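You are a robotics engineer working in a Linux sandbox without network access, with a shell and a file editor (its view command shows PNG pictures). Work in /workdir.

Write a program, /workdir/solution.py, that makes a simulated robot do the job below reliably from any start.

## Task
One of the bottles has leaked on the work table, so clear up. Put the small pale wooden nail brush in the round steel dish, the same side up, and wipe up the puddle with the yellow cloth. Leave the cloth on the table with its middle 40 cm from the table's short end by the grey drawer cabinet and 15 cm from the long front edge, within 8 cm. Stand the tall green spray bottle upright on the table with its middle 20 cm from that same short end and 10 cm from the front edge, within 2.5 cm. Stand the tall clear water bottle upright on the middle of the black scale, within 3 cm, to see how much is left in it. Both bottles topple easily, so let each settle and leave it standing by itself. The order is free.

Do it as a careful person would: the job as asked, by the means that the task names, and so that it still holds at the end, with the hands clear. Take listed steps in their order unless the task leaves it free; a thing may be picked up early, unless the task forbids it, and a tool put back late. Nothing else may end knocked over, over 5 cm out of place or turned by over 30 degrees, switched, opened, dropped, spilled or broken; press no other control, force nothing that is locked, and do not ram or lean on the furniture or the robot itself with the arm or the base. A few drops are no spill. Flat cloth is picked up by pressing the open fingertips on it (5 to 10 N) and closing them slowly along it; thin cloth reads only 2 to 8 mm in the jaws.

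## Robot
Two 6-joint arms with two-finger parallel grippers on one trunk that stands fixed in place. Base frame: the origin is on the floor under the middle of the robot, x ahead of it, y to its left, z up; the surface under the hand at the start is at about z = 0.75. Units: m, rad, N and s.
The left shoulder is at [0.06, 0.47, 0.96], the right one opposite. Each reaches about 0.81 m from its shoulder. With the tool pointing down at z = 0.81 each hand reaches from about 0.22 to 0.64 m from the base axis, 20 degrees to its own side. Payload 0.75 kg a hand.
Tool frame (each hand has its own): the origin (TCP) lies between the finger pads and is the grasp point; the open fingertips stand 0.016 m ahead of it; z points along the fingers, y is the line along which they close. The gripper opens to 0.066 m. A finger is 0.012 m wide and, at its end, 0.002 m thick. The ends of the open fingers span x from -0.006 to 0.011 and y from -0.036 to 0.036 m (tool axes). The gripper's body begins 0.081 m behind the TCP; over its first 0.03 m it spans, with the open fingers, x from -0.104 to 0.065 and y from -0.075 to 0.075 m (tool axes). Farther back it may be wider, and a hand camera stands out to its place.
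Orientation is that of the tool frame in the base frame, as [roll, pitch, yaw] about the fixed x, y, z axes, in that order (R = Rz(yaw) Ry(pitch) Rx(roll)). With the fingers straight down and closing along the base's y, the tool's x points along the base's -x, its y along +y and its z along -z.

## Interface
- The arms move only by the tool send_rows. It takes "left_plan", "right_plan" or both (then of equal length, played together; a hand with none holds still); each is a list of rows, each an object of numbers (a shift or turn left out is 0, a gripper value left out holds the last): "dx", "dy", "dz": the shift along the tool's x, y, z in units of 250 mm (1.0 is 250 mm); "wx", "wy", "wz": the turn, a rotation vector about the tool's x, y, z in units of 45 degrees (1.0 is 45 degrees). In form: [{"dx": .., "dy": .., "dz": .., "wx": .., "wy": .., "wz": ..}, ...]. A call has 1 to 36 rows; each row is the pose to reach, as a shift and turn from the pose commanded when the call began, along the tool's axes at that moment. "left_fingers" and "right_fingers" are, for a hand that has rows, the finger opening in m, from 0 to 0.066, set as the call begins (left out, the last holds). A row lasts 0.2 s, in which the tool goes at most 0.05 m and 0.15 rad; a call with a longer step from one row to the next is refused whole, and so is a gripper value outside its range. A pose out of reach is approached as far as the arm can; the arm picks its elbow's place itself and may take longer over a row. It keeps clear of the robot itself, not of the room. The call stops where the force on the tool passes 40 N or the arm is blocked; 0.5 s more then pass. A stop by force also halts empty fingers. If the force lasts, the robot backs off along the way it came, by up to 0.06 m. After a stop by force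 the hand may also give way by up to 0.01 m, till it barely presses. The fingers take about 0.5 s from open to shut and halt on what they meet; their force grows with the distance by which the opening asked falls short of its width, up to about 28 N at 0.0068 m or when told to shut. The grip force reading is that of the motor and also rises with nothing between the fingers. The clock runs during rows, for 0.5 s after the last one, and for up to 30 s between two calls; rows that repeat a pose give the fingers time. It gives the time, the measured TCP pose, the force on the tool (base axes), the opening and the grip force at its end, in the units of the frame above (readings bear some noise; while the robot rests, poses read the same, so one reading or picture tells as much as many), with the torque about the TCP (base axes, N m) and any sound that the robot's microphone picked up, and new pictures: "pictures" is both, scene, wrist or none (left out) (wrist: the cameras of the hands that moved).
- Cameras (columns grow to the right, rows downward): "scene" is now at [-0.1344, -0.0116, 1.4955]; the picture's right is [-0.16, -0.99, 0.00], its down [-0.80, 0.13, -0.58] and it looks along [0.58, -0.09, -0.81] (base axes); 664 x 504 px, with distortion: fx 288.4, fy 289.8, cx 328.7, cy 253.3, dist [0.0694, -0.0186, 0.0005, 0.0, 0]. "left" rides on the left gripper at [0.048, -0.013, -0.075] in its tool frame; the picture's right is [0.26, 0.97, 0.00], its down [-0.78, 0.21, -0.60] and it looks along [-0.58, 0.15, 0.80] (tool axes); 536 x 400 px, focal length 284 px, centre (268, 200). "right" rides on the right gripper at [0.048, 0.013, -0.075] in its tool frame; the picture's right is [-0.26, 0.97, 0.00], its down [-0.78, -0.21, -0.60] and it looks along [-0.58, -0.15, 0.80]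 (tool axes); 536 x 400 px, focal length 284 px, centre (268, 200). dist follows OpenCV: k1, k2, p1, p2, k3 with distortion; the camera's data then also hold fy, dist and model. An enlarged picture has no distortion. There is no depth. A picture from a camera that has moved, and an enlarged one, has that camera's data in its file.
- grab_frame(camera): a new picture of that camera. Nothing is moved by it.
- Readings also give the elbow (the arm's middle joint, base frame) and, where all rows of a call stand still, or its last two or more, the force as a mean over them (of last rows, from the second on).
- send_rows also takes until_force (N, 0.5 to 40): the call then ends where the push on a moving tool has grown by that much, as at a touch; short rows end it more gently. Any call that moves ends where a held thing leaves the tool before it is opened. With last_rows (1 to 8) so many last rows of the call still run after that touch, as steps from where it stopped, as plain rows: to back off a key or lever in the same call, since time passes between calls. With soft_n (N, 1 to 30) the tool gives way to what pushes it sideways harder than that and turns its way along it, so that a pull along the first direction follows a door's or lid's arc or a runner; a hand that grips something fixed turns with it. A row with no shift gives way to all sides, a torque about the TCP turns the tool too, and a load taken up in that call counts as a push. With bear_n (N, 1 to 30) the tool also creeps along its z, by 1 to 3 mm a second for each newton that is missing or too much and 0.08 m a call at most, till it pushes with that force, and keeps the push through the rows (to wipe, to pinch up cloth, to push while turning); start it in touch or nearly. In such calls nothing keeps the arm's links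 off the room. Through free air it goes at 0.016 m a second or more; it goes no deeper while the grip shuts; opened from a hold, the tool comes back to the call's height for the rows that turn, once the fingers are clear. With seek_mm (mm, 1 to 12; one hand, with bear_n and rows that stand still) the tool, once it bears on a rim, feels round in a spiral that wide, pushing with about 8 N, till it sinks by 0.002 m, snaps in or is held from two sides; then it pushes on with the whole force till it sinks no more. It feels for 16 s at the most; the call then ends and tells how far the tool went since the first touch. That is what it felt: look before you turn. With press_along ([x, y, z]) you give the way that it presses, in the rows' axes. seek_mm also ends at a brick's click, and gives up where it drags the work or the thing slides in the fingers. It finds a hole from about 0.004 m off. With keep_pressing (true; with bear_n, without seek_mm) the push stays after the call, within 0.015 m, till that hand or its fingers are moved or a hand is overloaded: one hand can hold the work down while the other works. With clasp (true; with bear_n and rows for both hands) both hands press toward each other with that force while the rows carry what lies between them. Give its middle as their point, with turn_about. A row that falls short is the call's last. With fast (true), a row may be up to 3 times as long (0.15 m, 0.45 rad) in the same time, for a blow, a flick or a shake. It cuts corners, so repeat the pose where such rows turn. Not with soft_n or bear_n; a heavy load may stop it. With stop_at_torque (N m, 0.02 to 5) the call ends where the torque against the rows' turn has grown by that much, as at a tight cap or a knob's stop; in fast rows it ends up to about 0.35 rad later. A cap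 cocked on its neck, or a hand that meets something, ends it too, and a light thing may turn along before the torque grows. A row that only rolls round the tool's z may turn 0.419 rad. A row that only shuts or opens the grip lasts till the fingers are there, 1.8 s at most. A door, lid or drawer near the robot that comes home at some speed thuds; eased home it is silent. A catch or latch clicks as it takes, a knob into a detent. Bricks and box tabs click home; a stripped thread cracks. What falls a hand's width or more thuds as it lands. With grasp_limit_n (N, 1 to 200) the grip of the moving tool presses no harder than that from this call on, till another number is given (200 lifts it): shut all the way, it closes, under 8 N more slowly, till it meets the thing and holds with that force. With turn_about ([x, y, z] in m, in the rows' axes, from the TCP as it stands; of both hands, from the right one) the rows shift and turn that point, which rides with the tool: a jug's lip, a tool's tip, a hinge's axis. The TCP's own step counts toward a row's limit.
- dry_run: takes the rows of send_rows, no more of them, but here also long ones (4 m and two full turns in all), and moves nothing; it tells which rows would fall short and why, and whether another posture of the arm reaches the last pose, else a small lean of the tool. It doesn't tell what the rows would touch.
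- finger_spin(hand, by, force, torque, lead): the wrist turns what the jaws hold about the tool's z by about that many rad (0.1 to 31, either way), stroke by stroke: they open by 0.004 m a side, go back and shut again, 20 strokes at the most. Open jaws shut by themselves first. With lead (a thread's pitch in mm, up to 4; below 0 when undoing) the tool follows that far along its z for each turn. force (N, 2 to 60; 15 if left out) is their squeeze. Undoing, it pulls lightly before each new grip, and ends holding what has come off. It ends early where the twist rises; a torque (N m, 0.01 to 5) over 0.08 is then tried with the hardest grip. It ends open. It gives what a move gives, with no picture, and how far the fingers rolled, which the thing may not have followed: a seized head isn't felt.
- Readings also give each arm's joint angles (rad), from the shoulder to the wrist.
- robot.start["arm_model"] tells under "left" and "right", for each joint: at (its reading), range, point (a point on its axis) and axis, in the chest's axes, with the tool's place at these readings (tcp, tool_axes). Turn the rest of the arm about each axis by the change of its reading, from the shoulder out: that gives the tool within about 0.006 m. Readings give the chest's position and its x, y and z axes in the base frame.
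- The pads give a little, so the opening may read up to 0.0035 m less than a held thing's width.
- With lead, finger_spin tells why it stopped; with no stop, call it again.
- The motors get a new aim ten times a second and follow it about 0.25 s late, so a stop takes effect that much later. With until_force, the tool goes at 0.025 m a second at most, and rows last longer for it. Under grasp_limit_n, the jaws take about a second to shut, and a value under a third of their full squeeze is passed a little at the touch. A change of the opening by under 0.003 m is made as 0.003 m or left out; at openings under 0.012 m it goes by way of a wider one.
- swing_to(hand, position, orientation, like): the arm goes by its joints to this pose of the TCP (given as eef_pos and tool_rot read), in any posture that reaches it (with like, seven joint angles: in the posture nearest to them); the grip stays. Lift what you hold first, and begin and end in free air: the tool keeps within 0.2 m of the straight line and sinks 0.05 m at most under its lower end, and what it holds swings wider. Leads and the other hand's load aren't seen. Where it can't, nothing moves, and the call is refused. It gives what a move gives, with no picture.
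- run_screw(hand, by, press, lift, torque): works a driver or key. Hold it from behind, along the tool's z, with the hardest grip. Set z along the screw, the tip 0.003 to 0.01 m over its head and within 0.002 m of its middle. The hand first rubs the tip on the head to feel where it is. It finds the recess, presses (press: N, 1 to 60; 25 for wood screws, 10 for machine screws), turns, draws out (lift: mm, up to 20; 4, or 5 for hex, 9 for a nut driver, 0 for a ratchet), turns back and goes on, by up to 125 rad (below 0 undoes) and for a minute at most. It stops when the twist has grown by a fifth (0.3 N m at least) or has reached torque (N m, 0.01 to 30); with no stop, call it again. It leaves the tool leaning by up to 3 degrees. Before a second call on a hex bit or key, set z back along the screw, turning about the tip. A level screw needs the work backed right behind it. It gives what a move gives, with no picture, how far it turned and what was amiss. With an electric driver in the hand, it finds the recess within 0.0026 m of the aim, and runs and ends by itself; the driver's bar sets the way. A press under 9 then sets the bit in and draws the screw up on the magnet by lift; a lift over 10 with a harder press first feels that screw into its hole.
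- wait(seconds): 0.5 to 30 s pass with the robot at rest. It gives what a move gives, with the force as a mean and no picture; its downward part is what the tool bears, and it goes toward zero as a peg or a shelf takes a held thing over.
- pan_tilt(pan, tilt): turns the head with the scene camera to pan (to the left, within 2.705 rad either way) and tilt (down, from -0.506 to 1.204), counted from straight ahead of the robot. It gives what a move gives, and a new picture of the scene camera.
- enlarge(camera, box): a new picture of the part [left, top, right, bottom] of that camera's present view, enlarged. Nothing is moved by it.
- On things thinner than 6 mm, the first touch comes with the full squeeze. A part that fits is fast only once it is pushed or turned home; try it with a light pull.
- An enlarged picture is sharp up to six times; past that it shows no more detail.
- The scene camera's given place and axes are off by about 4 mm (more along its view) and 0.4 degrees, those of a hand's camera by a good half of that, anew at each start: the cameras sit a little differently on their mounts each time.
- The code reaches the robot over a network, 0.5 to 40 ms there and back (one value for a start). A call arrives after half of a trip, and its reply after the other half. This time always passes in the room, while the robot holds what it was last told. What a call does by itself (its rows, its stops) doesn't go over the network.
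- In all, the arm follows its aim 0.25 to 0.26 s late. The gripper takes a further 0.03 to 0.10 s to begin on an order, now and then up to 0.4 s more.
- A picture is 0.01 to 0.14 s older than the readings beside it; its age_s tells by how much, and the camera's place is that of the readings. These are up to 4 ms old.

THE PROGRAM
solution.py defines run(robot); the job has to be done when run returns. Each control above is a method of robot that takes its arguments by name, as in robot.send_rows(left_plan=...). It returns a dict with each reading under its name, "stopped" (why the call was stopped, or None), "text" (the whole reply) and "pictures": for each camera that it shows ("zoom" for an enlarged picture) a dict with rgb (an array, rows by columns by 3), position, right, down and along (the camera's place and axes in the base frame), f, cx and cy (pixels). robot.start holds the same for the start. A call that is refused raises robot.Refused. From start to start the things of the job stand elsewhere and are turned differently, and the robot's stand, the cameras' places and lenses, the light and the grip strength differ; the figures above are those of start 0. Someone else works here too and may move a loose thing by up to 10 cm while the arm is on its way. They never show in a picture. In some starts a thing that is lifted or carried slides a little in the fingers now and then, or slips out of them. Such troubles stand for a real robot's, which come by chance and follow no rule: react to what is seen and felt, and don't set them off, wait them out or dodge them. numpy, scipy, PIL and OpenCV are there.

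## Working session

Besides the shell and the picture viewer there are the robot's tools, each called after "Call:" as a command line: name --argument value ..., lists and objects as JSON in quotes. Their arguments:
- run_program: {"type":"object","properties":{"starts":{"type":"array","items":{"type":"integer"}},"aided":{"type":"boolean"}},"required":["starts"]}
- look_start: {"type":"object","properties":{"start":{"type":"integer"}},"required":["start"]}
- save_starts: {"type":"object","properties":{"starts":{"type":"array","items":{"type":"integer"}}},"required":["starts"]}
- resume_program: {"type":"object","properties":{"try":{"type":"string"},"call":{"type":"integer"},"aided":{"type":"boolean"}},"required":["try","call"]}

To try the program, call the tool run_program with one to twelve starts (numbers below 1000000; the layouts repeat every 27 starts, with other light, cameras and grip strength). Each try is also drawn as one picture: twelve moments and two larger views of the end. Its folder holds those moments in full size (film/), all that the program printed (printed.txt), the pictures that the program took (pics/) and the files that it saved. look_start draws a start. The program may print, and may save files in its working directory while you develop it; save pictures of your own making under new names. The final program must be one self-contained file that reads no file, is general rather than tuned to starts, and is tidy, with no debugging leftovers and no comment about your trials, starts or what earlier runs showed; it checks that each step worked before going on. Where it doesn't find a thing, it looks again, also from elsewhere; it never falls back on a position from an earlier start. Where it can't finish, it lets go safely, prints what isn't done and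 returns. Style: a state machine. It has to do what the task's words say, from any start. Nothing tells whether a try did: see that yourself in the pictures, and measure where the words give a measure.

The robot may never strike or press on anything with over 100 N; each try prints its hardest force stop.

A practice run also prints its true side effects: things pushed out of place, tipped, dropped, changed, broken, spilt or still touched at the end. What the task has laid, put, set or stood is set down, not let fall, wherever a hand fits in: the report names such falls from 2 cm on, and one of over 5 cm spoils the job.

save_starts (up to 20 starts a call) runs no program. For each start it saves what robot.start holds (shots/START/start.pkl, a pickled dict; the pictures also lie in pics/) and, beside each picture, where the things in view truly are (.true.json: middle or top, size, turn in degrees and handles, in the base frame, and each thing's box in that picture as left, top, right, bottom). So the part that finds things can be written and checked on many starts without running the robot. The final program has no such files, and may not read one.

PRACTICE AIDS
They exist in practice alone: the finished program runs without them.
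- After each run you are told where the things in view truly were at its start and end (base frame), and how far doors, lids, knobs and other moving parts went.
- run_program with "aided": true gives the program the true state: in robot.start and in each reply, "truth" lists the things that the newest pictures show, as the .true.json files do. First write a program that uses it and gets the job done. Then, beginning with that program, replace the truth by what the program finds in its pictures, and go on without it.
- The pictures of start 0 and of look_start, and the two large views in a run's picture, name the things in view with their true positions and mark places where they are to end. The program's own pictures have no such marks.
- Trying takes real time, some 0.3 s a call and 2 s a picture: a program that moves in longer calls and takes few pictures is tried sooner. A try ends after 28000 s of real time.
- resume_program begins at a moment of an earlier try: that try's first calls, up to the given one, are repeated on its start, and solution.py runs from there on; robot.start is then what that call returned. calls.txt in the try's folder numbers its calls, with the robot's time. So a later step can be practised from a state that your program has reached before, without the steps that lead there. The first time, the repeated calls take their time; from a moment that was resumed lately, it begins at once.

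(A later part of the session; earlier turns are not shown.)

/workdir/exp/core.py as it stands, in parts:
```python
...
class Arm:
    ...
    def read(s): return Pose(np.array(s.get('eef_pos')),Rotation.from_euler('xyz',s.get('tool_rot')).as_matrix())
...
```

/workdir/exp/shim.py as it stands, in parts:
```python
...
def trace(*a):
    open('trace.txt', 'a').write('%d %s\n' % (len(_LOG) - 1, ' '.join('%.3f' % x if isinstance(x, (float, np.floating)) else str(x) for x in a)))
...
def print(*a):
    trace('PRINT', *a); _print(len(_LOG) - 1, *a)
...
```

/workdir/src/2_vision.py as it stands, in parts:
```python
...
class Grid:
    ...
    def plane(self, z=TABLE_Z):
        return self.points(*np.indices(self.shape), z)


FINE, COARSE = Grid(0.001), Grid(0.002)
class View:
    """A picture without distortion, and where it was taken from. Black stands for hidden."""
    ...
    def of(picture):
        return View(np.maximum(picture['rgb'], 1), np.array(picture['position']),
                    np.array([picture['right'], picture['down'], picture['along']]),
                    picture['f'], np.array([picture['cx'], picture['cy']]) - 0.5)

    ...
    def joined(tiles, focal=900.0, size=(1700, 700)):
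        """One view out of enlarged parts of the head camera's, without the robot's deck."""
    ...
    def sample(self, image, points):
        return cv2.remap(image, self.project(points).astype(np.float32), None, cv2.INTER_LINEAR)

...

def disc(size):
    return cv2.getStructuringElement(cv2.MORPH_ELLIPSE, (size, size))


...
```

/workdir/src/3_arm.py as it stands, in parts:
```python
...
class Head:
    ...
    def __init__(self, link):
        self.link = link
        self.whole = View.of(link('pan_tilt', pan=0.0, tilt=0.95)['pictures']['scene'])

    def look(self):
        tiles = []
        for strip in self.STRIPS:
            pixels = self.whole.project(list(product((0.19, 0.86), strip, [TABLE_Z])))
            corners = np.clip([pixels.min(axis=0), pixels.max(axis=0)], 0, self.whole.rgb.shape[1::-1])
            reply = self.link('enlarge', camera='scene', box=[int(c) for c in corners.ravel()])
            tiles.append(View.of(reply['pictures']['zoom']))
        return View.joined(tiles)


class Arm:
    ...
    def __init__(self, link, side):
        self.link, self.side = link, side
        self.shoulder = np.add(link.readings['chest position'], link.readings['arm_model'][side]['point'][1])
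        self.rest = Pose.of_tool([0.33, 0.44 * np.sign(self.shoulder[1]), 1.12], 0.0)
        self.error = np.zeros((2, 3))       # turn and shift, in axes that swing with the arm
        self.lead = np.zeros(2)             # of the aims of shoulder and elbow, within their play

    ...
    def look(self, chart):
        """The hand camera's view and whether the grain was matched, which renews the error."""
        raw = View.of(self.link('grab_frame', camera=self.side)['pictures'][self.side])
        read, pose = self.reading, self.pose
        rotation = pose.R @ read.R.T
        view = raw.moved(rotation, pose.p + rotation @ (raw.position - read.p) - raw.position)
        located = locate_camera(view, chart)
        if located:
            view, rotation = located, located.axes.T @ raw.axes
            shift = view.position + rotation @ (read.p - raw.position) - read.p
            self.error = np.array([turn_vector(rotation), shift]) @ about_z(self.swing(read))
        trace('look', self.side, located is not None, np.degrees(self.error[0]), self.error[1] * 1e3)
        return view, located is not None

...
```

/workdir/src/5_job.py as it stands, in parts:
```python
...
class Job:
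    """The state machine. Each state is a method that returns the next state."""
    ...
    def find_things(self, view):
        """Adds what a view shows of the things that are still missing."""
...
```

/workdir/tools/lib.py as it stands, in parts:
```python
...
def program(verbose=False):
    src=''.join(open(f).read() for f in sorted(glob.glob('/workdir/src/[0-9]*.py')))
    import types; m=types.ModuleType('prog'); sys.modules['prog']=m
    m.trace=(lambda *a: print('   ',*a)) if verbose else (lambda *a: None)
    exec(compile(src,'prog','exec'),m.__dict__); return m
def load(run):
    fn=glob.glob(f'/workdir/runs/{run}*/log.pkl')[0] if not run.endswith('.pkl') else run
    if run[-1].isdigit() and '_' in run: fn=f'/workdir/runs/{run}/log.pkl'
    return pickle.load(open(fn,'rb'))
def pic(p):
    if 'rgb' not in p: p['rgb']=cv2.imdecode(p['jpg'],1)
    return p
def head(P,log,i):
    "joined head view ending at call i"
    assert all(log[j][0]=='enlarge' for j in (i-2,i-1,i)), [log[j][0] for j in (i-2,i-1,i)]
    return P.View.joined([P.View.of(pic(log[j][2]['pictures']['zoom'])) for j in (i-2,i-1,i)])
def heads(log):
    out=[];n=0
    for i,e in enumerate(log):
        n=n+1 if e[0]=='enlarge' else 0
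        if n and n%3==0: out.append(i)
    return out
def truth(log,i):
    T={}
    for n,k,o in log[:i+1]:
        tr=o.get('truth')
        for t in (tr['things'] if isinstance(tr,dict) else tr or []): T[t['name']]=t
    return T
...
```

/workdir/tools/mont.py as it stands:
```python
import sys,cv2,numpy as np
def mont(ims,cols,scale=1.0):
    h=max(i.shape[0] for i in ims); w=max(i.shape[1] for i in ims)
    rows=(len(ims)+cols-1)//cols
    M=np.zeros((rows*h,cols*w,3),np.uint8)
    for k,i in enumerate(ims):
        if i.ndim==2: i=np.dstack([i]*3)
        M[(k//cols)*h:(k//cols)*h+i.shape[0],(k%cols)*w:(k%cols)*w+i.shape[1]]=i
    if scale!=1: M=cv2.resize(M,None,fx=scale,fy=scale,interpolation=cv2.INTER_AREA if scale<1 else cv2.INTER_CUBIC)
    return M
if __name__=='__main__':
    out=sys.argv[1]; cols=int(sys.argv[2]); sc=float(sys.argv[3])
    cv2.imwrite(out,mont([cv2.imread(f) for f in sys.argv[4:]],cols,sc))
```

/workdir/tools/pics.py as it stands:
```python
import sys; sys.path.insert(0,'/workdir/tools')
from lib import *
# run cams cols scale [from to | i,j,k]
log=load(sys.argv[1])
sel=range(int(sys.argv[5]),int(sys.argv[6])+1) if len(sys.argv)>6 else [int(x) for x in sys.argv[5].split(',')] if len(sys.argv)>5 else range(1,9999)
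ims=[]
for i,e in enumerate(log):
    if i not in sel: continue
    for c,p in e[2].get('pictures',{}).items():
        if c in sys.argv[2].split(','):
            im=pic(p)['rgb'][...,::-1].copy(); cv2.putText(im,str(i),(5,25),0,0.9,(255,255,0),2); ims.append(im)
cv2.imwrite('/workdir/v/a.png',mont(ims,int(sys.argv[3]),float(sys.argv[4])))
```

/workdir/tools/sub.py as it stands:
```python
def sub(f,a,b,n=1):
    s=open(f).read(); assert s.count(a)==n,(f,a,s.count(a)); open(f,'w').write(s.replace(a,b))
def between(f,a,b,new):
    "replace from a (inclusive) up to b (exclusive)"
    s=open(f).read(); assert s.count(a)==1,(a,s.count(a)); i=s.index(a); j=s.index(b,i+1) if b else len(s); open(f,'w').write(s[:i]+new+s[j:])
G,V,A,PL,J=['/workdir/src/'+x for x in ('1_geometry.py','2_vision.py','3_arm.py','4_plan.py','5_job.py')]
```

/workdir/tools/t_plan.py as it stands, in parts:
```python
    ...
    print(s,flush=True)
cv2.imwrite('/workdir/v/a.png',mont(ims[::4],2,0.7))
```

Call:
save_starts --starts '[340,341,342,343,344,345,346,347,348,349,350,351,352,353,354,355,356,357,358,203]'

```text
shots/340: start.pkl, pics/000_scene.true.json, pics/000_right.true.json, pics/000_left.true.json
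shots/341: start.pkl, pics/000_scene.true.json, pics/000_right.true.json, pics/000_left.true.json
shots/342: start.pkl, pics/000_scene.true.json, pics/000_right.true.json, pics/000_left.true.json
shots/343: start.pkl, pics/000_scene.true.json, pics/000_right.true.json, pics/000_left.true.json
shots/344: start.pkl, pics/000_scene.true.json, pics/000_right.true.json, pics/000_left.true.json
shots/345: start.pkl, pics/000_scene.true.json, pics/000_right.true.json, pics/000_left.true.json
shots/346: start.pkl, pics/000_scene.true.json, pics/000_right.true.json, pics/000_left.true.json
shots/347: start.pkl, pics/000_scene.true.json, pics/000_right.true.json, pics/000_left.true.json
shots/348: start.pkl, pics/000_scene.true.json, pics/000_right.true.json, pics/000_left.true.json
shots/349: start.pkl, pics/000_scene.true.json, pics/000_right.true.json, pics/000_left.true.json
shots/350: start.pkl, pics/000_scene.true.json, pics/000_right.true.json, pics/000_left.true.json
shots/351: start.pkl, pics/000_scene.true.json, pics/000_right.true.json, pics/000_left.true.json
shots/352: start.pkl, pics/000_scene.true.json, pics/000_right.true.json, pics/000_left.true.json
shots/353: start.pkl, pics/000_scene.true.json, pics/000_right.true.json, pics/000_left.true.json
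shots/354: start.pkl, pics/000_scene.true.json, pics/000_right.true.json, pics/000_left.true.json
shots/355: start.pkl, pics/000_scene.true.json, pics/000_right.true.json, pics/000_left.true.json
shots/356: start.pkl, pics/000_scene.true.json, pics/000_right.true.json, pics/000_left.true.json
shots/357: start.pkl, pics/000_scene.true.json, pics/000_right.true.json, pics/000_left.true.json
shots/358: start.pkl, pics/000_scene.true.json, pics/000_right.true.json, pics/000_left.true.json
shots/203: start.pkl, pics/000_scene.true.json, pics/000_right.true.json, pics/000_left.true.json
```

```bash
cd /workdir && cat > tools/starts.py <<'EOF'
import sys,glob,json,pickle; sys.path.insert(0,'/workdir/tools')
from lib import *
def starts():
    for d in sorted(glob.glob('/workdir/shots/*/start.pkl'),key=lambda f:int(f.split('/')[-2])):
        yield int(d.split('/')[-2]),pickle.load(open(d,'rb')),d[:-9]
def undist(P,p):
    p=dict(p)
    if 'dist' in p:
        K=np.array([[p['f'],0,p['cx']-.5],[0,p.get('fy',p['f']),p['cy']-.5],[0,0,1]]); K2=K.copy(); K2[1,1]=K[0,0]
        p['rgb']=cv2.undistort(p['rgb'],K,np.array(p['dist'],float),None,K2)
    return p
EOF
cat > /tmp/dbg.py <<'EOF'
import sys; sys.path.insert(0,'/workdir/tools')
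from starts import *
P=program(); np.set_printoptions(precision=2,suppress=True,linewidth=200)
rows=[];ims={}
for n,s,d in starts():
    r=[n]
    for c in ('scene','left','right'):
        p=undist(P,s['pictures'][c]); 
        pl=P.COARSE.plane()[110:270:2,100:480:2]
        v=P.View(p['rgb'],np.array(p['position']),np.array([p['right'],p['down'],p['along']]),p['f'],np.array([p['cx'],p['cy']])-.5)
        px=v.sample(v.rgb,pl).reshape(-1,3).astype(float)
        ok=(px[:,0]>1.15*px[:,1])&(px[:,0]>1.15*px[:,2])&(px[:,0]>30)
        r+=list(np.median(px[ok],axis=0))
    rows.append(r); ims[n]=s
rows=np.array(rows); pickle.dump(rows,open('/tmp/wood.pkl','wb'))
for k,c in enumerate(('scene','left','right')):
    w=rows[:,1+3*k:4+3*k]; f=np.c_[w[:,0],w[:,1]/w[:,0],w[:,2]/w[:,0]]
    print(c,len(rows)); print(np.percentile(f,[0,5,25,50,75,95,100],axis=0).T)
    for j in range(3): o=np.argsort(f[:,j]); print('  ',rows[o[:4],0].astype(int),rows[o[-4:],0].astype(int))
f=np.log(rows[:,1:]); g=np.c_[f[:,0],f[:,3],f[:,6],f[:,2]-f[:,0],f[:,5]-f[:,3],f[:,8]-f[:,6]]
print(np.corrcoef(g.T))
EOF
python /tmp/dbg.py
```

```text
scene 100
[[ 85.   109.8  125.   136.   144.25 162.1  179.  ]
 [  0.53   0.55   0.56   0.57   0.59   0.6    0.74]
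 [  0.38   0.42   0.44   0.45   0.46   0.49   0.66]]
   [312 203 340  32] [ 28   7 323 310]
   [347 306 354  28] [ 32 313 203 322]
   [323 347 310 306] [333 313 203 322]
left 100
[[ 91.   110.95 125.75 135.   144.   164.15 175.  ]
 [  0.48   0.52   0.53   0.55   0.56   0.58   0.65]
 [  0.38   0.41   0.43   0.45   0.46   0.49   0.57]]
   [319 314  22 313] [321 310 323 353]
   [300  20 339  34] [305 325 358  30]
   [300  34 339 310] [355 319 358  30]
right 100
[[ 53.   107.   127.75 139.   152.   173.   188.  ]
 [  0.38   0.55   0.57   0.58   0.6    0.62   0.64]
 [  0.32   0.39   0.42   0.44   0.46   0.48   0.5 ]]
   [343 351  19 319] [  4  20 302 203]
   [343  22  36 351] [29 24  9  5]
   [343 341 318 323] [327  11   9   5]
[[ 1.    0.45  0.23 -0.38 -0.22  0.04]
 [ 0.45  1.    0.27 -0.24 -0.22  0.13]
 [ 0.23  0.27  1.    0.08 -0.16  0.37]
 [-0.38 -0.24  0.08  1.    0.2   0.11]
 [-0.22 -0.22 -0.16  0.2   1.    0.05]
 [ 0.04  0.13  0.37  0.11  0.05  1.  ]]
```

```bash
cd /workdir && cat > /tmp/dbg.py <<'EOF'
import sys; sys.path.insert(0,'/workdir/tools')
from starts import *
ims=[]
S={n:s for n,s,d in starts()}
for n in (203,322,313,312,310,323,30,358,319,343,351,353):
    row=[]
    for c in ('scene','left','right'):
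        im=S[n]['pictures'][c]['rgb'][...,::-1]
        if c=='scene': im=im[100:380,110:520]
        im=cv2.resize(im,(280,200),interpolation=cv2.INTER_AREA); cv2.putText(im,'%d %s'%(n,c[0]),(5,20),0,0.6,(255,255,0),2); row.append(im)
    ims.append(np.hstack(row))
cv2.imwrite('/workdir/v/a.png',mont(ims,2,1.0))
EOF
python /tmp/dbg.py
```

```text
(no output)
```

View /workdir/v/a.png

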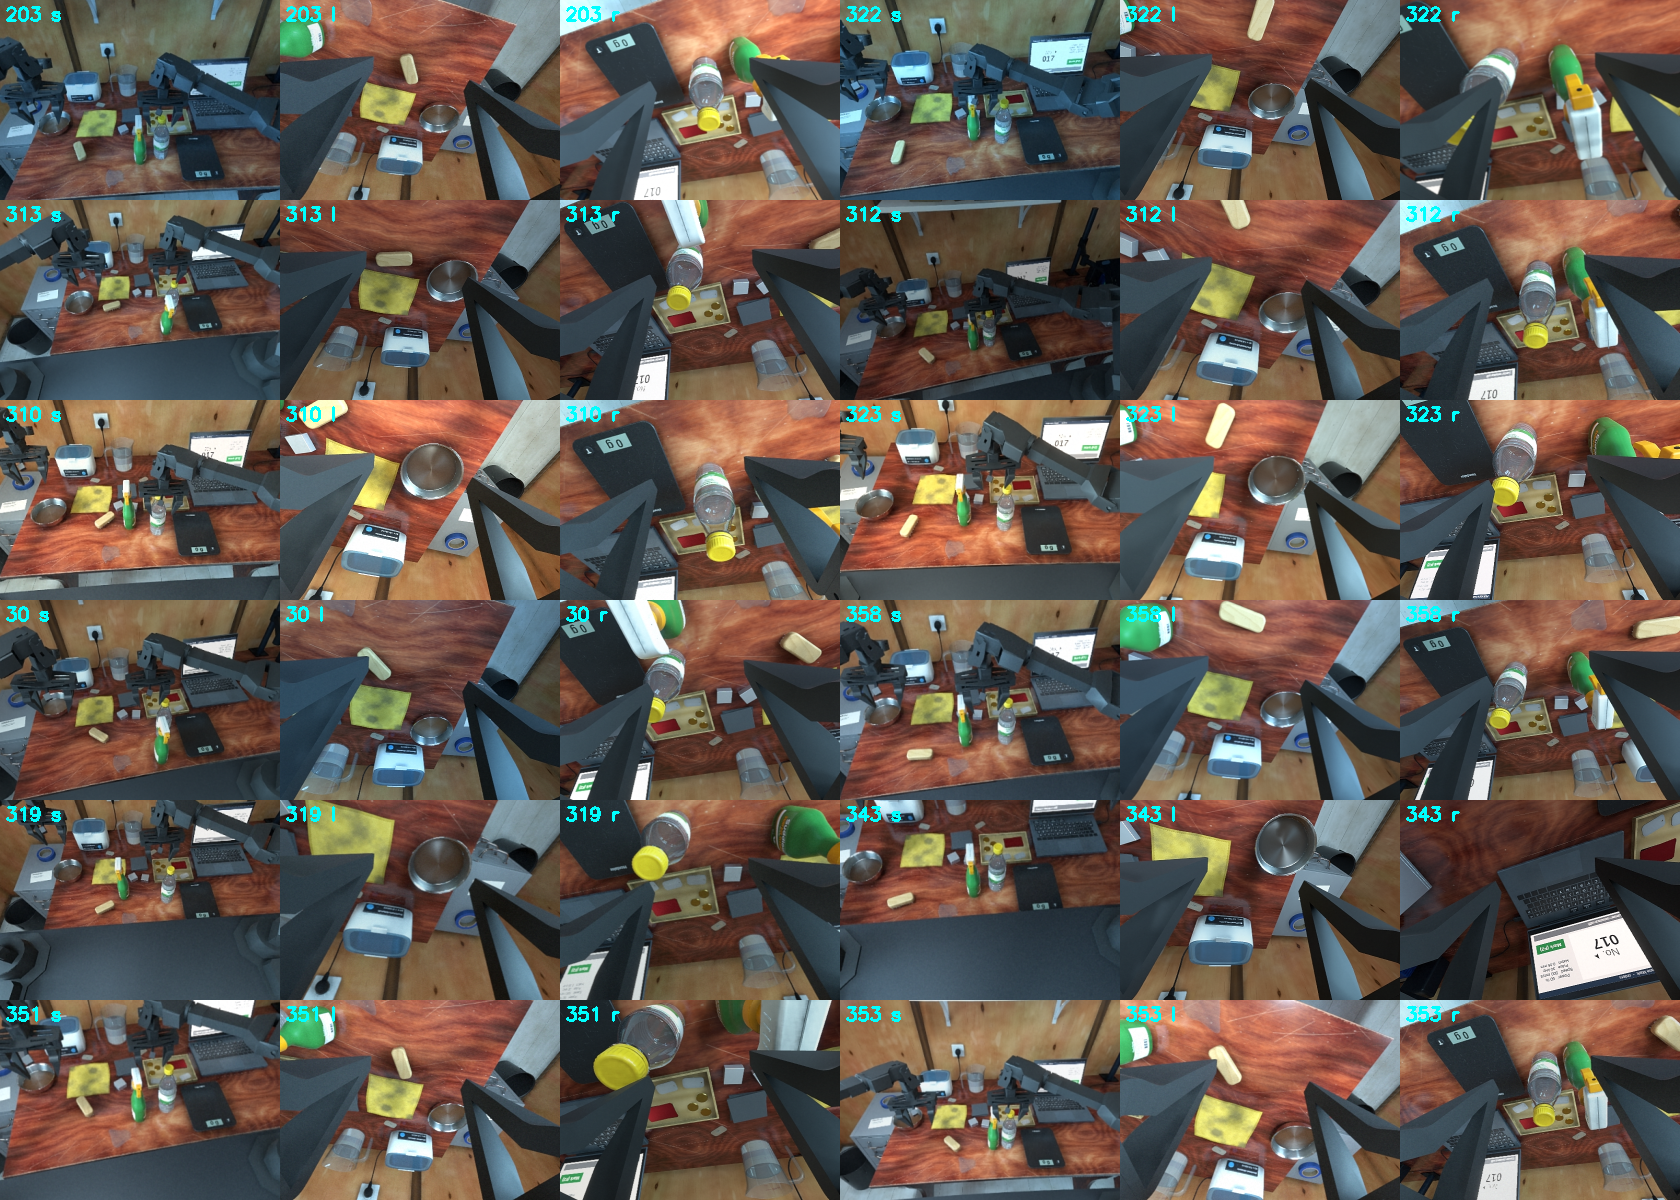

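```bash
cd /workdir && cat > /tmp/dbg.py <<'EOF'
import sys; sys.path.insert(0,'/workdir/tools')
from lib import *
P=program(); np.set_printoptions(precision=2,suppress=True,linewidth=200)
pl=P.COARSE.plane()[::2,::2]
def woody(px): return (px[...,0]>1.15*px[...,1])&(px[...,0]>1.15*px[...,2])&(px[...,0]>30)
for run in ('015_start203','015_start200','015_start23','015_start207','014_start22','014_start0'):
    log=load(run); hs=heads(log)
    chart=head(P,log,hs[0]); ref=chart.sample(chart.smooth,pl)
    reg=np.zeros(pl.shape[:2],bool); reg[55:135,50:240]=True
    print(run,'head',np.median(ref[woody(ref)&reg],axis=0), 'later',[np.median((r:=(c:=head(P,log,h)).sample(c.smooth,pl))[woody(r)&reg],axis=0) for h in hs[3:40:12]])
    for side in ('left','right'):
        out=[]
        for i,e in enumerate(log[:330]):
            if e[0]=='grab_frame' and side in e[2]['pictures']:
                v=P.View.of(pic(e[2]['pictures'][side])); px=v.sample(v.smooth,pl); ok=woody(px)&woody(ref)
                if ok.sum()>100:
                    g=np.median(ref[ok],axis=0)/np.median(px[ok],axis=0); out.append([v.position[2],ok.sum(),g[0],g[1]/g[0],g[2]/g[0]])
        out=np.array(out)
        print('  ',side,len(out),'n',np.percentile(out[:,1],[0,50,100]),'gain',np.percentile(out[:,2],[0,10,50,90,100]),'g',np.percentile(out[:,3],[0,10,50,90,100]),'b',np.percentile(out[:,4],[0,10,50,90,100]),'first',out[0,2:])
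EOF
python /tmp/dbg.py
```

```text
015_start203 head [99.86 68.39 61.46] later [array([96.05, 66.52, 60.33], dtype=float32), array([93.57, 63.75, 57.63], dtype=float32), array([89.54, 61.36, 54.44], dtype=float32), array([96.19, 65.56, 58.37], dtype=float32)]
   left 59 n [  374.  4249. 11436.] gain [0.5  0.58 0.66 0.76 0.83] g [1.1  1.14 1.18 1.22 1.24] b [1.15 1.28 1.36 1.57 1.6 ] first [0.69 1.13 1.25]
   right 15 n [4192. 6297. 8201.] gain [0.53 0.55 0.6  0.68 0.74] g [1.03 1.05 1.1  1.19 1.21] b [1.34 1.35 1.41 1.46 1.48] first [0.6  1.21 1.34]
015_start200 head [133.11  71.3   53.2 ] later [array([135.33,  72.77,  54.23], dtype=float32), array([134.62,  73.71,  54.75], dtype=float32), array([121.51,  66.36,  49.9 ], dtype=float32), array([115.27,  62.04,  45.59], dtype=float32)]
   left 45 n [ 1496.  4953. 12183.] gain [0.68 0.8  0.91 1.01 1.16] g [0.82 0.9  0.94 0.98 1.  ] b [0.77 0.84 0.9  1.08 1.14] first [1.   0.89 0.77]
   right 12 n [4830.  5656.5 9253. ] gain [0.84 0.85 0.88 0.93 0.93] g [0.86 0.88 0.91 0.94 0.95] b [0.77 0.79 0.82 0.84 0.85] first [0.91 0.93 0.84]
015_start23 head [160.19  86.3   65.94] later [array([163.63,  88.26,  67.61], dtype=float32), array([165.43,  90.56,  68.44], dtype=float32), array([158.89,  86.28,  65.9 ], dtype=float32)]
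   left 35 n [ 450. 3791. 9307.] gain [0.82 0.91 1.   1.09 1.26] g [0.82 0.88 0.94 0.98 0.99] b [0.76 0.87 0.94 1.08 1.14] first [0.96 0.91 0.86]
   right 12 n [3690.  4488.5 6872. ] gain [0.87 0.91 0.95 1.03 1.06] g [0.9  0.91 0.93 0.95 0.97] b [0.88 0.89 0.94 0.97 0.98] first [0.98 0.95 0.97]
015_start207 head [138.41  74.62  56.82] later [array([141.14,  76.21,  58.09], dtype=float32), array([124.19,  67.98,  51.95], dtype=float32), array([133.8 ,  71.96,  54.76], dtype=float32), array([136.67,  73.77,  56.04], dtype=float32)]
   left 43 n [1503. 3516. 7178.] gain [0.98 1.06 1.16 1.24 1.37] g [0.82 0.88 0.94 0.96 1.  ] b [0.78 0.89 0.95 1.01 1.05] first [1.27 0.88 0.78]
   right 12 n [4731.  5531.5 8434. ] gain [0.97 0.99 1.03 1.08 1.08] g [0.9  0.91 0.93 0.93 0.95] b [0.84 0.86 0.88 0.91 0.92] first [1.04 0.93 0.88]
014_start22 head [112.33  64.83  53.24] later [array([115.4 ,  66.55,  54.59], dtype=float32), array([108.56,  65.35,  53.84], dtype=float32), array([100.11,  59.58,  49.54], dtype=float32), array([102.19,  60.11,  48.69], dtype=float32)]
   left 53 n [ 706. 2573. 9323.] gain [0.84 0.87 0.98 1.19 1.37] g [0.9  0.95 1.03 1.07 1.08] b [0.95 1.   1.05 1.1  1.12] first [1.01 0.98 0.95]
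   right 12 n [4865.  6110.5 8987. ] gain [0.86 0.88 0.9  0.95 0.97] g [1.02 1.03 1.05 1.06 1.06] b [1.1  1.11 1.12 1.15 1.15] first [0.9  1.06 1.14]
014_start0 head [147.08  77.56  59.66] later [array([152.77,  80.84,  62.32], dtype=float32), array([148.26,  78.17,  60.46], dtype=float32), array([149.05,  78.14,  59.79], dtype=float32), array([147.2 ,  78.23,  59.83], dtype=float32)]
   left 32 n [ 491. 3073. 6426.] gain [0.73 0.96 1.03 1.15 1.21] g [0.82 0.88 0.93 1.04 1.1 ] b [0.8  0.84 0.9  1.01 1.08] first [1.21 0.93 0.85]
   right 23 n [2424. 4430. 7274.] gain [0.85 0.92 1.01 1.12 1.2 ] g [0.87 0.89 0.91 0.93 0.94] b [0.85 0.86 0.88 0.94 1.  ] first [1.07 0.94 0.89]
```

```bash
cd /workdir && cat > /tmp/edit4.py <<'EOF'
import sys; sys.path.insert(0,'/workdir/tools')
from sub import *
sub(V,'''def disc(size):''','''class Balance:
    """Evens out one camera's brightness and colour cast, by the wood in all its views so far."""
    WOOD = np.array([138.0, 76.0, 59.0])

    def __init__(self):
        self.samples = []

    def __call__(self, view):
        colours = view.sample(view.rgb, COARSE.plane()[100:280:2, 80:480:2]).reshape(-1, 3)
        colours = colours[colours[:, 0] > np.maximum(1.15 * colours[:, 1:].max(axis=1), 30)]
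        if len(colours) > 1500:
            self.samples.append(np.median(colours, axis=0))
        gains = self.WOOD / np.median(self.samples or [self.WOOD], axis=0)
        trace('gains', gains, len(colours))
        rgb = np.uint8(np.clip(np.ceil(view.rgb * np.float32(gains)), 0, 255))
        return View(rgb, view.position, view.axes, view.focal, view.centre)


def disc(size):''')
sub(A,"""        self.link = link
        self.whole =""","""        self.link, self.balance = link, Balance()
        self.whole =""")
sub(A,"return View.joined(tiles)","return self.balance(View.joined(tiles))")
sub(A,"self.link, self.side = link, side","self.link, self.side, self.balance = link, side, Balance()")
sub(A,"raw = View.of(self.link('grab_frame', camera=self.side)['pictures'][self.side])","raw = self.balance(View.of(self.link('grab_frame', camera=self.side)['pictures'][self.side]))")
s=open('/workdir/tools/lib.py').read()
s=s.replace("return P.View.joined([P.View.of(pic(log[j][2]['pictures']['zoom'])) for j in (i-2,i-1,i)])","return P.Balance()(P.View.joined([P.View.of(pic(log[j][2]['pictures']['zoom'])) for j in (i-2,i-1,i)]))")
open('/workdir/tools/lib.py','w').write(s)
EOF
python /tmp/edit4.py; cat > tools/t_find.py <<'EOF'
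# all surveys of the logs: scores and errors of what the head finds
import sys,glob,re; sys.path.insert(0,'/workdir/tools')
from lib import *
P=program(); np.set_printoptions(precision=0,suppress=True,linewidth=200)
class R: Refused=Exception
NAMES={P.WATER:'water bottle',P.SPRAY:'surface cleaner',P.BRUSH:'soot brush',P.DISH:'dish',P.SCALE:'kitchen scale'}
S={}
def tr(*a):
    if a[0]=='find': S[a[1]]=a[2]
P.trace=tr
for fn in sorted(f for a in sys.argv[1:] for f in glob.glob(f'/workdir/runs/{a}*/log.pkl')):
    log=load(fn); name=fn.split('/')[-2]; R.start=log[0][2]
    idx=[int(l.split()[0]) for l in open(fn[:-7]+'trace.txt') if ' state survey' in l]; hs=heads(log)
    idx=[next(h for h in hs if h>i) for i in idx if i<hs[-1]]
    for h in (idx[0],idx[len(idx)//2],idx[-1]):
        J=P.Job(R); J.chart=head(P,log,h); J.find_things(J.chart); T=truth(log,h); s=''
        off=np.mean([J.things[k].foot[:2]-np.array(T[NAMES[k]].get('centre',T[NAMES[k]].get('top')))[:2] for k in (P.SCALE,) if k in J.things and NAMES[k] in T] or [[0,0]],axis=0)
        for k,n in NAMES.items():
            t=J.things.get(k); e=np.linalg.norm(t.foot[:2]-off-np.array(T[n].get('centre',T[n].get('top')))[:2])*1e3 if t and n in T else -1
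            s+=' %s %.2f %s'%(k.name[:2],S[k.name],'--' if not t else '%2.0f'%e)
        print(name[:3],name[9:],h,s,'cl',0 if J.cloth is None else len(J.cloth)*4//100,'pud',0 if J.puddle is None else len(J.puddle)//100,flush=True)
EOF
python tools/t_find.py 015 014_start0 014_start22
```

```text
014 0 8  wa 0.85  1 sp 0.72  1 br 0.91  1 di 0.61  2 sc 0.92  0 cl 314 pud 40
014 0 214  wa 0.81  1 sp 0.70  1 br 0.94  5 di 0.61  0 sc 0.86  0 cl 148 pud 41
014 0 320  wa 0.81  1 sp 0.68  1 br 0.92  5 di 0.63  0 sc 0.84  0 cl 118 pud 0
014 22 6  wa 0.85  3 sp 0.74  2 br 0.93  5 di 0.63  9 sc 0.93  0 cl 197 pud 32
014 22 203  wa 0.85  2 sp 0.67  3 br 0.93  4 di 0.64  8 sc 0.87  0 cl 315 pud 32
014 22 379  wa 0.84  2 sp 0.66  4 br 0.92  9 di 0.65  8 sc 0.85  0 cl 108 pud 0
015 200 7  wa 0.86  4 sp 0.73  3 br 0.92  8 di 0.64  9 sc 0.91  0 cl 322 pud 39
015 200 235  wa 0.83  3 sp 0.65  7 br 0.73 16 di 0.51  9 sc 0.85  0 cl 322 pud 42
015 200 315  wa 0.82  3 sp 0.65  9 br 0.60 -- di 0.68  9 sc 0.83  0 cl 75 pud 0
015 202 7  wa 0.85  1 sp 0.77  2 br 0.91  1 di 0.69  2 sc 0.91  0 cl 307 pud 37
015 202 195  wa 0.85  2 sp 0.70  2 br 0.89  3 di 0.61  2 sc 0.86  0 cl 309 pud 38
015 202 330  wa 0.84  2 sp 0.67  3 br 0.61 -- di 0.61  2 sc 0.86  0 cl 76 pud 0
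015 203 6  wa 0.86  2 sp 0.73  3 br 0.90  2 di 0.61  8 sc 0.91  0 cl 308 pud 37
015 203 582  wa 0.77  1 sp 0.62  6 br 0.95  2 di 0.63  6 sc 0.91  0 cl 308 pud 39
015 203 722  wa 0.77  0 sp 0.62  5 br 0.95  2 di 0.63  6 sc 0.91  0 cl 308 pud 39
015 204 7  wa 0.84  1 sp 0.74  3 br 0.92  3 di 0.61  8 sc 0.91  0 cl 306 pud 37
015 204 212  wa 0.77  0 sp 0.67  4 br 0.95  3 di 0.61  8 sc 0.88  0 cl 303 pud 38
015 204 330  wa 0.76  1 sp 0.66  8 br 0.91  1 di 0.63  8 sc 0.86  0 cl 81 pud 0
015 207 6  wa 0.85  2 sp 0.74  2 br 0.91  3 di 0.65  3 sc 0.92  0 cl 139 pud 38
015 207 189  wa 0.86  1 sp 0.68  3 br 0.96  6 di 0.63  2 sc 0.88  0 cl 313 pud 40
015 207 306  wa 0.84  1 sp 0.62  5 br 0.71 18 di 0.47  4 sc 0.85  0 cl 130 pud 0
015 209 7  wa 0.86  2 sp 0.74  2 br 0.94  2 di 0.65  3 sc 0.92  0 cl 313 pud 38
015 209 172  wa 0.86  1 sp 0.73  2 br 0.98  7 di 0.65  3 sc 0.88  0 cl 312 pud 40
015 209 297  wa 0.84  1 sp 0.68  1 br 0.97  7 di 0.70  3 sc 0.86  0 cl 137 pud 0
015 23 7  wa 0.80  3 sp 0.73  6 br 0.92  6 di 0.58  8 sc 0.90  0 cl 215 pud 37
015 23 153  wa 0.78  3 sp 0.73  7 br 0.97  5 di 0.58  8 sc 0.86  0 cl 214 pud 37
015 23 264  wa 0.78  3 sp 0.65  6 br 0.96  5 di 0.60  8 sc 0.83  0 cl 66 pud 0
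015 24 7  wa 0.86  1 sp 0.74  1 br 0.88  1 di 0.61  2 sc 0.91  0 cl 312 pud 38
015 24 232  wa 0.82  1 sp 0.70  2 br 0.94  2 di 0.63  2 sc 0.86  0 cl 227 pud 32
015 24 338  wa 0.81  1 sp 0.70  2 br 0.94  2 di 0.64  2 sc 0.85  0 cl 96 pud 0
```

```bash
cd /workdir && python tools/pics.py 015_start203 left 3 1.0 206,209,211,600,603,605
```

```text
(no output)
```

View /workdir/v/a.png

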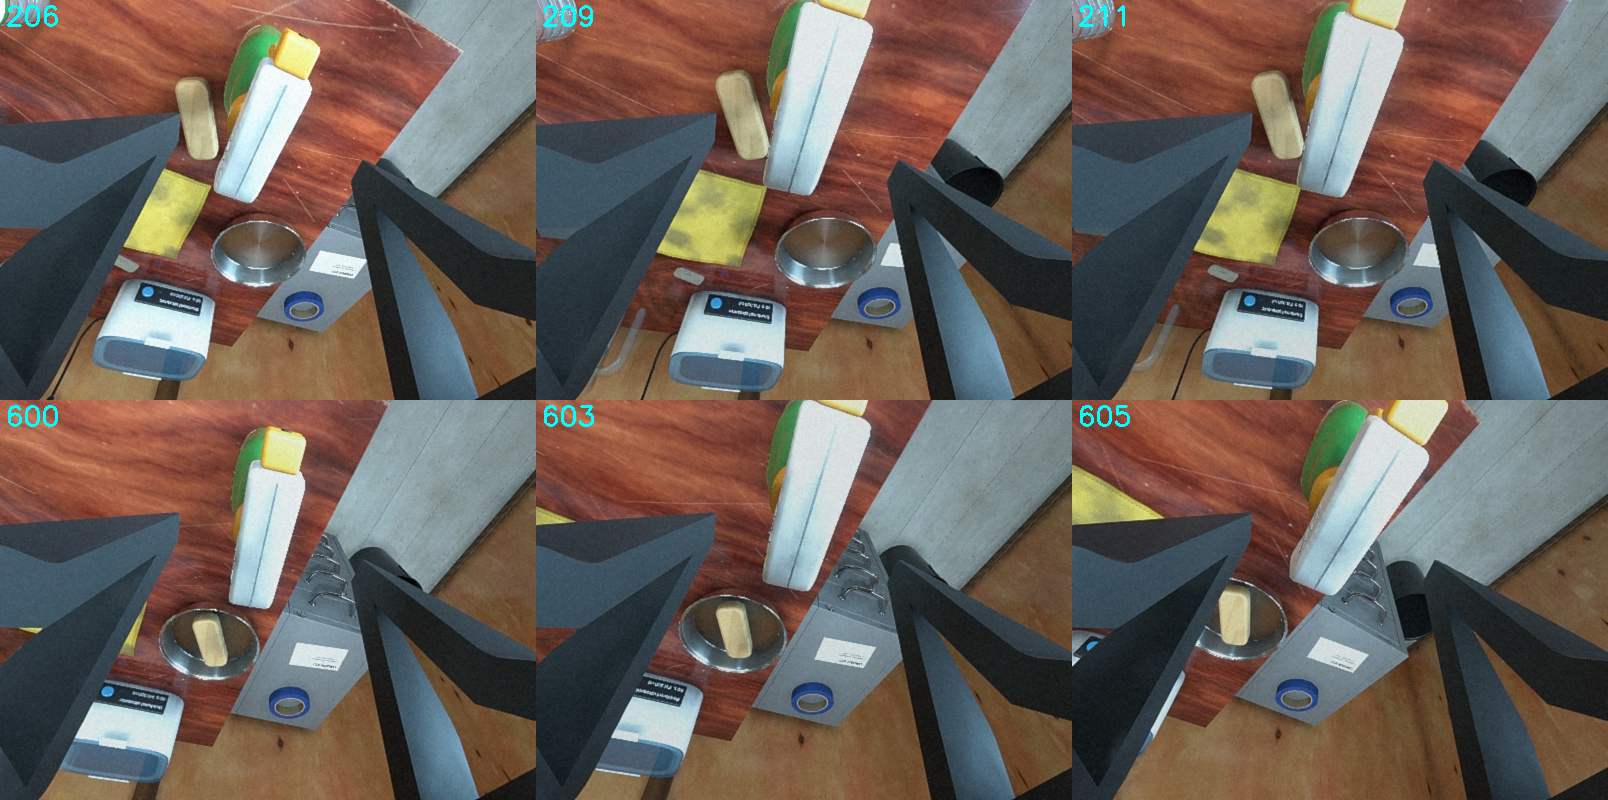

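```bash
cd /workdir && ls && wc -l src/*.py && cat src/1_geometry.py
```

```text
exp
pics
runs
shots
solution.py
src
start0
tools
v
  211 src/1_geometry.py
  363 src/2_vision.py
  250 src/3_arm.py
  152 src/4_plan.py
  412 src/5_job.py
 1388 total
"""Clears up after a leaked bottle.

The water bottle goes on the scale, the brush in the dish and the spray bottle to its place by
the table's corner; then the puddle is wiped up and the cloth is laid down.

All places are in the base frame as the head camera sees it. The arms' readings are too rough for
that frame, so each hand finds its own pose by matching the grain of the table top.
"""
from collections import Counter
from contextlib import suppress
from dataclasses import dataclass, replace
from functools import cached_property
from itertools import islice, product

import cv2
import numpy as np
from numpy.lib.stride_tricks import sliding_window_view
from scipy.optimize import least_squares, minimize
from scipy.spatial.transform import Rotation

TABLE_Z = 0.75
DECK_FRONT, DECK_Z = 0.18, 0.83         # the robot's own deck, on which the arms stand
UP = np.array([0.0, 0.0, 1.0])


# ------------------------------------------------------------------------------------ geometry

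def turn(vector):
    return cv2.Rodrigues(np.asarray(vector, float))[0]


def turn_vector(matrix):
    return cv2.Rodrigues(matrix)[0].ravel()


def about_z(angle):
    c, s = np.cos(angle), np.sin(angle)
    return np.array([[c, -s, 0.0], [s, c, 0.0], [0.0, 0.0, 1.0]])


def direction(angle):
    return np.array([np.cos(angle), np.sin(angle), 0.0])


def bearing(vector):
    return np.arctan2(vector[1], vector[0])


def wrapped(angle):
    return (angle + np.pi) % (2 * np.pi) - np.pi


def apart(a, b):
    """The level distance between points."""
    return np.linalg.norm(np.asarray(a)[..., :2] - np.asarray(b)[..., :2], axis=-1)


def at_height(point, z):
    return np.array([point[0], point[1], z])


@dataclass(frozen=True)
class Pose:
    p: np.ndarray
    R: np.ndarray

    @staticmethod
    def of_tool(point, heading, lean=0.0):
        """Fingers down, the hand's camera facing `heading`, the fingers tipped that way by `lean`."""
        return Pose(np.asarray(point, float),
                    about_z(heading) @ turn([0.0, -lean, 0.0]) @ np.diag([-1.0, 1.0, -1.0]))

    @property
    def heading(self):
        return wrapped(bearing(self.R[:, 1]) - np.pi / 2)

    def raised(self, height):
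        return Pose(self.p + height * UP, self.R)

    def toward(self, other, part):
        return Pose(self.p + part * (other.p - self.p),
                    self.R @ turn(part * turn_vector(self.R.T @ other.R)))

    def steps_to(self, other, length, angle):
        return int(np.ceil(max(np.linalg.norm(other.p - self.p) / length,
                               np.linalg.norm(turn_vector(self.R.T @ other.R)) / angle, 1)))


def in_steps(path, length, angle):
    """The poses along a path, the first left out, at most `length` and `angle` apart."""
    poses = []
    for a, b in zip(path, path[1:]):
        count = a.steps_to(b, length, angle)
        poses += [a.toward(b, (i + 1) / count) for i in range(count)]
    return poses


def box(x0, x1, half_width, z0, z1):
    return np.array(list(product((x0, x1), (-half_width, half_width), (z0, z1))))


def rings(*levels, x=0.0):
    """Points on level ellipses, each given as (height, half length, half width)."""
    angles = np.arange(20) * np.pi / 10
    return np.array([[x + a * np.cos(t), b * np.sin(t), z] for z, a, b in levels for t in angles])


def slab(half_length, half_width, radius, z0, z1):
    """Points on a block with rounded upright edges."""
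    centres = np.array([half_length - radius, half_width - radius, 0.0])
    return np.array([np.sign(direction(t)) * centres + radius * direction(t) + z * UP
                     for t in (np.arange(16) + 0.5) * np.pi / 8 for z in (z0, z1)])


# -------------------------------------------------------------------------------------- things

@dataclass(frozen=True, eq=False)
class Kind:
    """A thing's shape, about the middle of its foot and with its length along x."""
    name: str
    parts: tuple                # (colour, points of a convex part): what is seen of it
    bulk: np.ndarray            # points all over it: what others must keep clear of
    half_size: tuple            # of its outline from above: length, width
    symmetry: int = 1           # how many turns look alike; 0 if it is round
    grip: tuple = None          # the point that it is held by
    grip_width: float = 0.0
    opening: float = 0.066      # of the fingers, to go round it
    squeeze: float = 200.0      # the limit of the grip's force
    lift: float = 0.014         # of its foot over what lies beneath, while it is carried
    passes: float = 0.025       # the height of what it may be carried over
    seat: float = 0.0           # the height at which it bears another thing
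    least_likeness: float = 0.5


WATER = Kind(
    'water bottle',
    parts=(('yellow', rings((0.2, 0.016, 0.016), (0.2135, 0.016, 0.016))),),
    bulk=rings(*[(z, 0.032, 0.032) for z in np.arange(0.0, 0.16, 0.025)],
               (0.175, 0.024, 0.024), (0.195, 0.016, 0.016), (0.216, 0.016, 0.016)),
    half_size=(0.033, 0.033), symmetry=0, grip=(0.0, 0.0, 0.205), grip_width=0.029)
SPRAY = Kind(
    'spray bottle',
    parts=(('green', rings((0.003, 0.037, 0.025), (0.09, 0.039, 0.026), (0.14, 0.015, 0.014),
                           (0.16, 0.013, 0.013), x=0.009)),
           ('orange', rings((0.16, 0.016, 0.016), (0.181, 0.016, 0.016), x=0.009)),
           ('orange', box(-0.05, -0.036, 0.008, 0.207, 0.224)),
           ('orange', box(-0.036, -0.027, 0.006, 0.16, 0.198)),
           ('white', np.vstack([box(-0.036, 0.025, 0.012, 0.196, 0.225),
                                box(0.025, 0.048, 0.011, 0.185, 0.205)]))),
    bulk=np.vstack([rings(*[(z, 0.039, 0.026) for z in np.arange(0.0, 0.13, 0.025)], x=0.009),
                    rings(*[(z, 0.05, 0.017) for z in (0.155, 0.18, 0.2, 0.225)])]),
    half_size=(0.05, 0.026), grip=(0.009, 0.0, 0.207), grip_width=0.024, least_likeness=0.55)
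BRUSH = Kind(
    'brush',
    parts=(('pale', np.vstack([slab(0.0465, 0.0175, 0.012, 0.02, 0.029),
                               slab(0.042, 0.0135, 0.009, 0.018, 0.034)])),),
    bulk=np.vstack([slab(half, 0.018, 0.005, 0.0, 0.034) for half in (0.0475, 0.025, 0.005)]),
    half_size=(0.048, 0.018), symmetry=2, grip=(0.0, 0.0, 0.025), grip_width=0.035,
    opening=0.056, squeeze=8.0, passes=0.045, least_likeness=0.7)
SCALE = Kind(
    'scale',
    parts=(('black', slab(0.108, 0.083, 0.015, 0.015, 0.018)),),
    bulk=np.array(list(product(np.linspace(-0.11, 0.11, 9), np.linspace(-0.085, 0.085, 7), [0.018]))),
    half_size=(0.11, 0.085), symmetry=2, seat=0.018, least_likeness=0.7)
DISH = Kind(
    'dish',
    parts=(),
    bulk=rings((0.0, 0.062, 0.062), (0.014, 0.03, 0.03), (0.042, 0.075, 0.075)),
    half_size=(0.075, 0.075), symmetry=0, seat=0.014)
CLOTH = Kind(
    'cloth',
    parts=(),
    bulk=np.zeros((0, 3)),
    half_size=(0.07, 0.07), symmetry=0, grip=(0.0, 0.0, 0.018), lift=0.15, passes=0.045)
DISH_RIM = 0.042
PAN_OFFSET = 0.012              # from the scale's middle toward its pan's, away from the display


@dataclass(frozen=True)
class Thing:
    kind: Kind
    foot: np.ndarray
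    yaw: float = 0.0

    def placed(self, points):
        return self.foot + np.asarray(points) @ about_z(self.yaw).T

    @property
    def bulk(self):
        return self.placed(self.kind.bulk)

    def gaps(self, points):
        """How far points lie outside its outline, seen from above."""
        length, width = self.kind.half_size
        x, y, _ = ((points - self.foot) @ about_z(self.yaw)).T
        return np.hypot(np.maximum(np.abs(x) - length + width, 0.0), y) - width


@dataclass(frozen=True)
class Table:
    """The table's frame: its front corner by the cabinet, and the way from there to its back."""
    corner: np.ndarray
    inward: float

    def spot(self, from_end, from_front):
        return self.corner + about_z(self.inward) @ [from_front, -from_end, 0.0]

    def from_front(self, points):
        return (points - self.corner) @ direction(self.inward)
```

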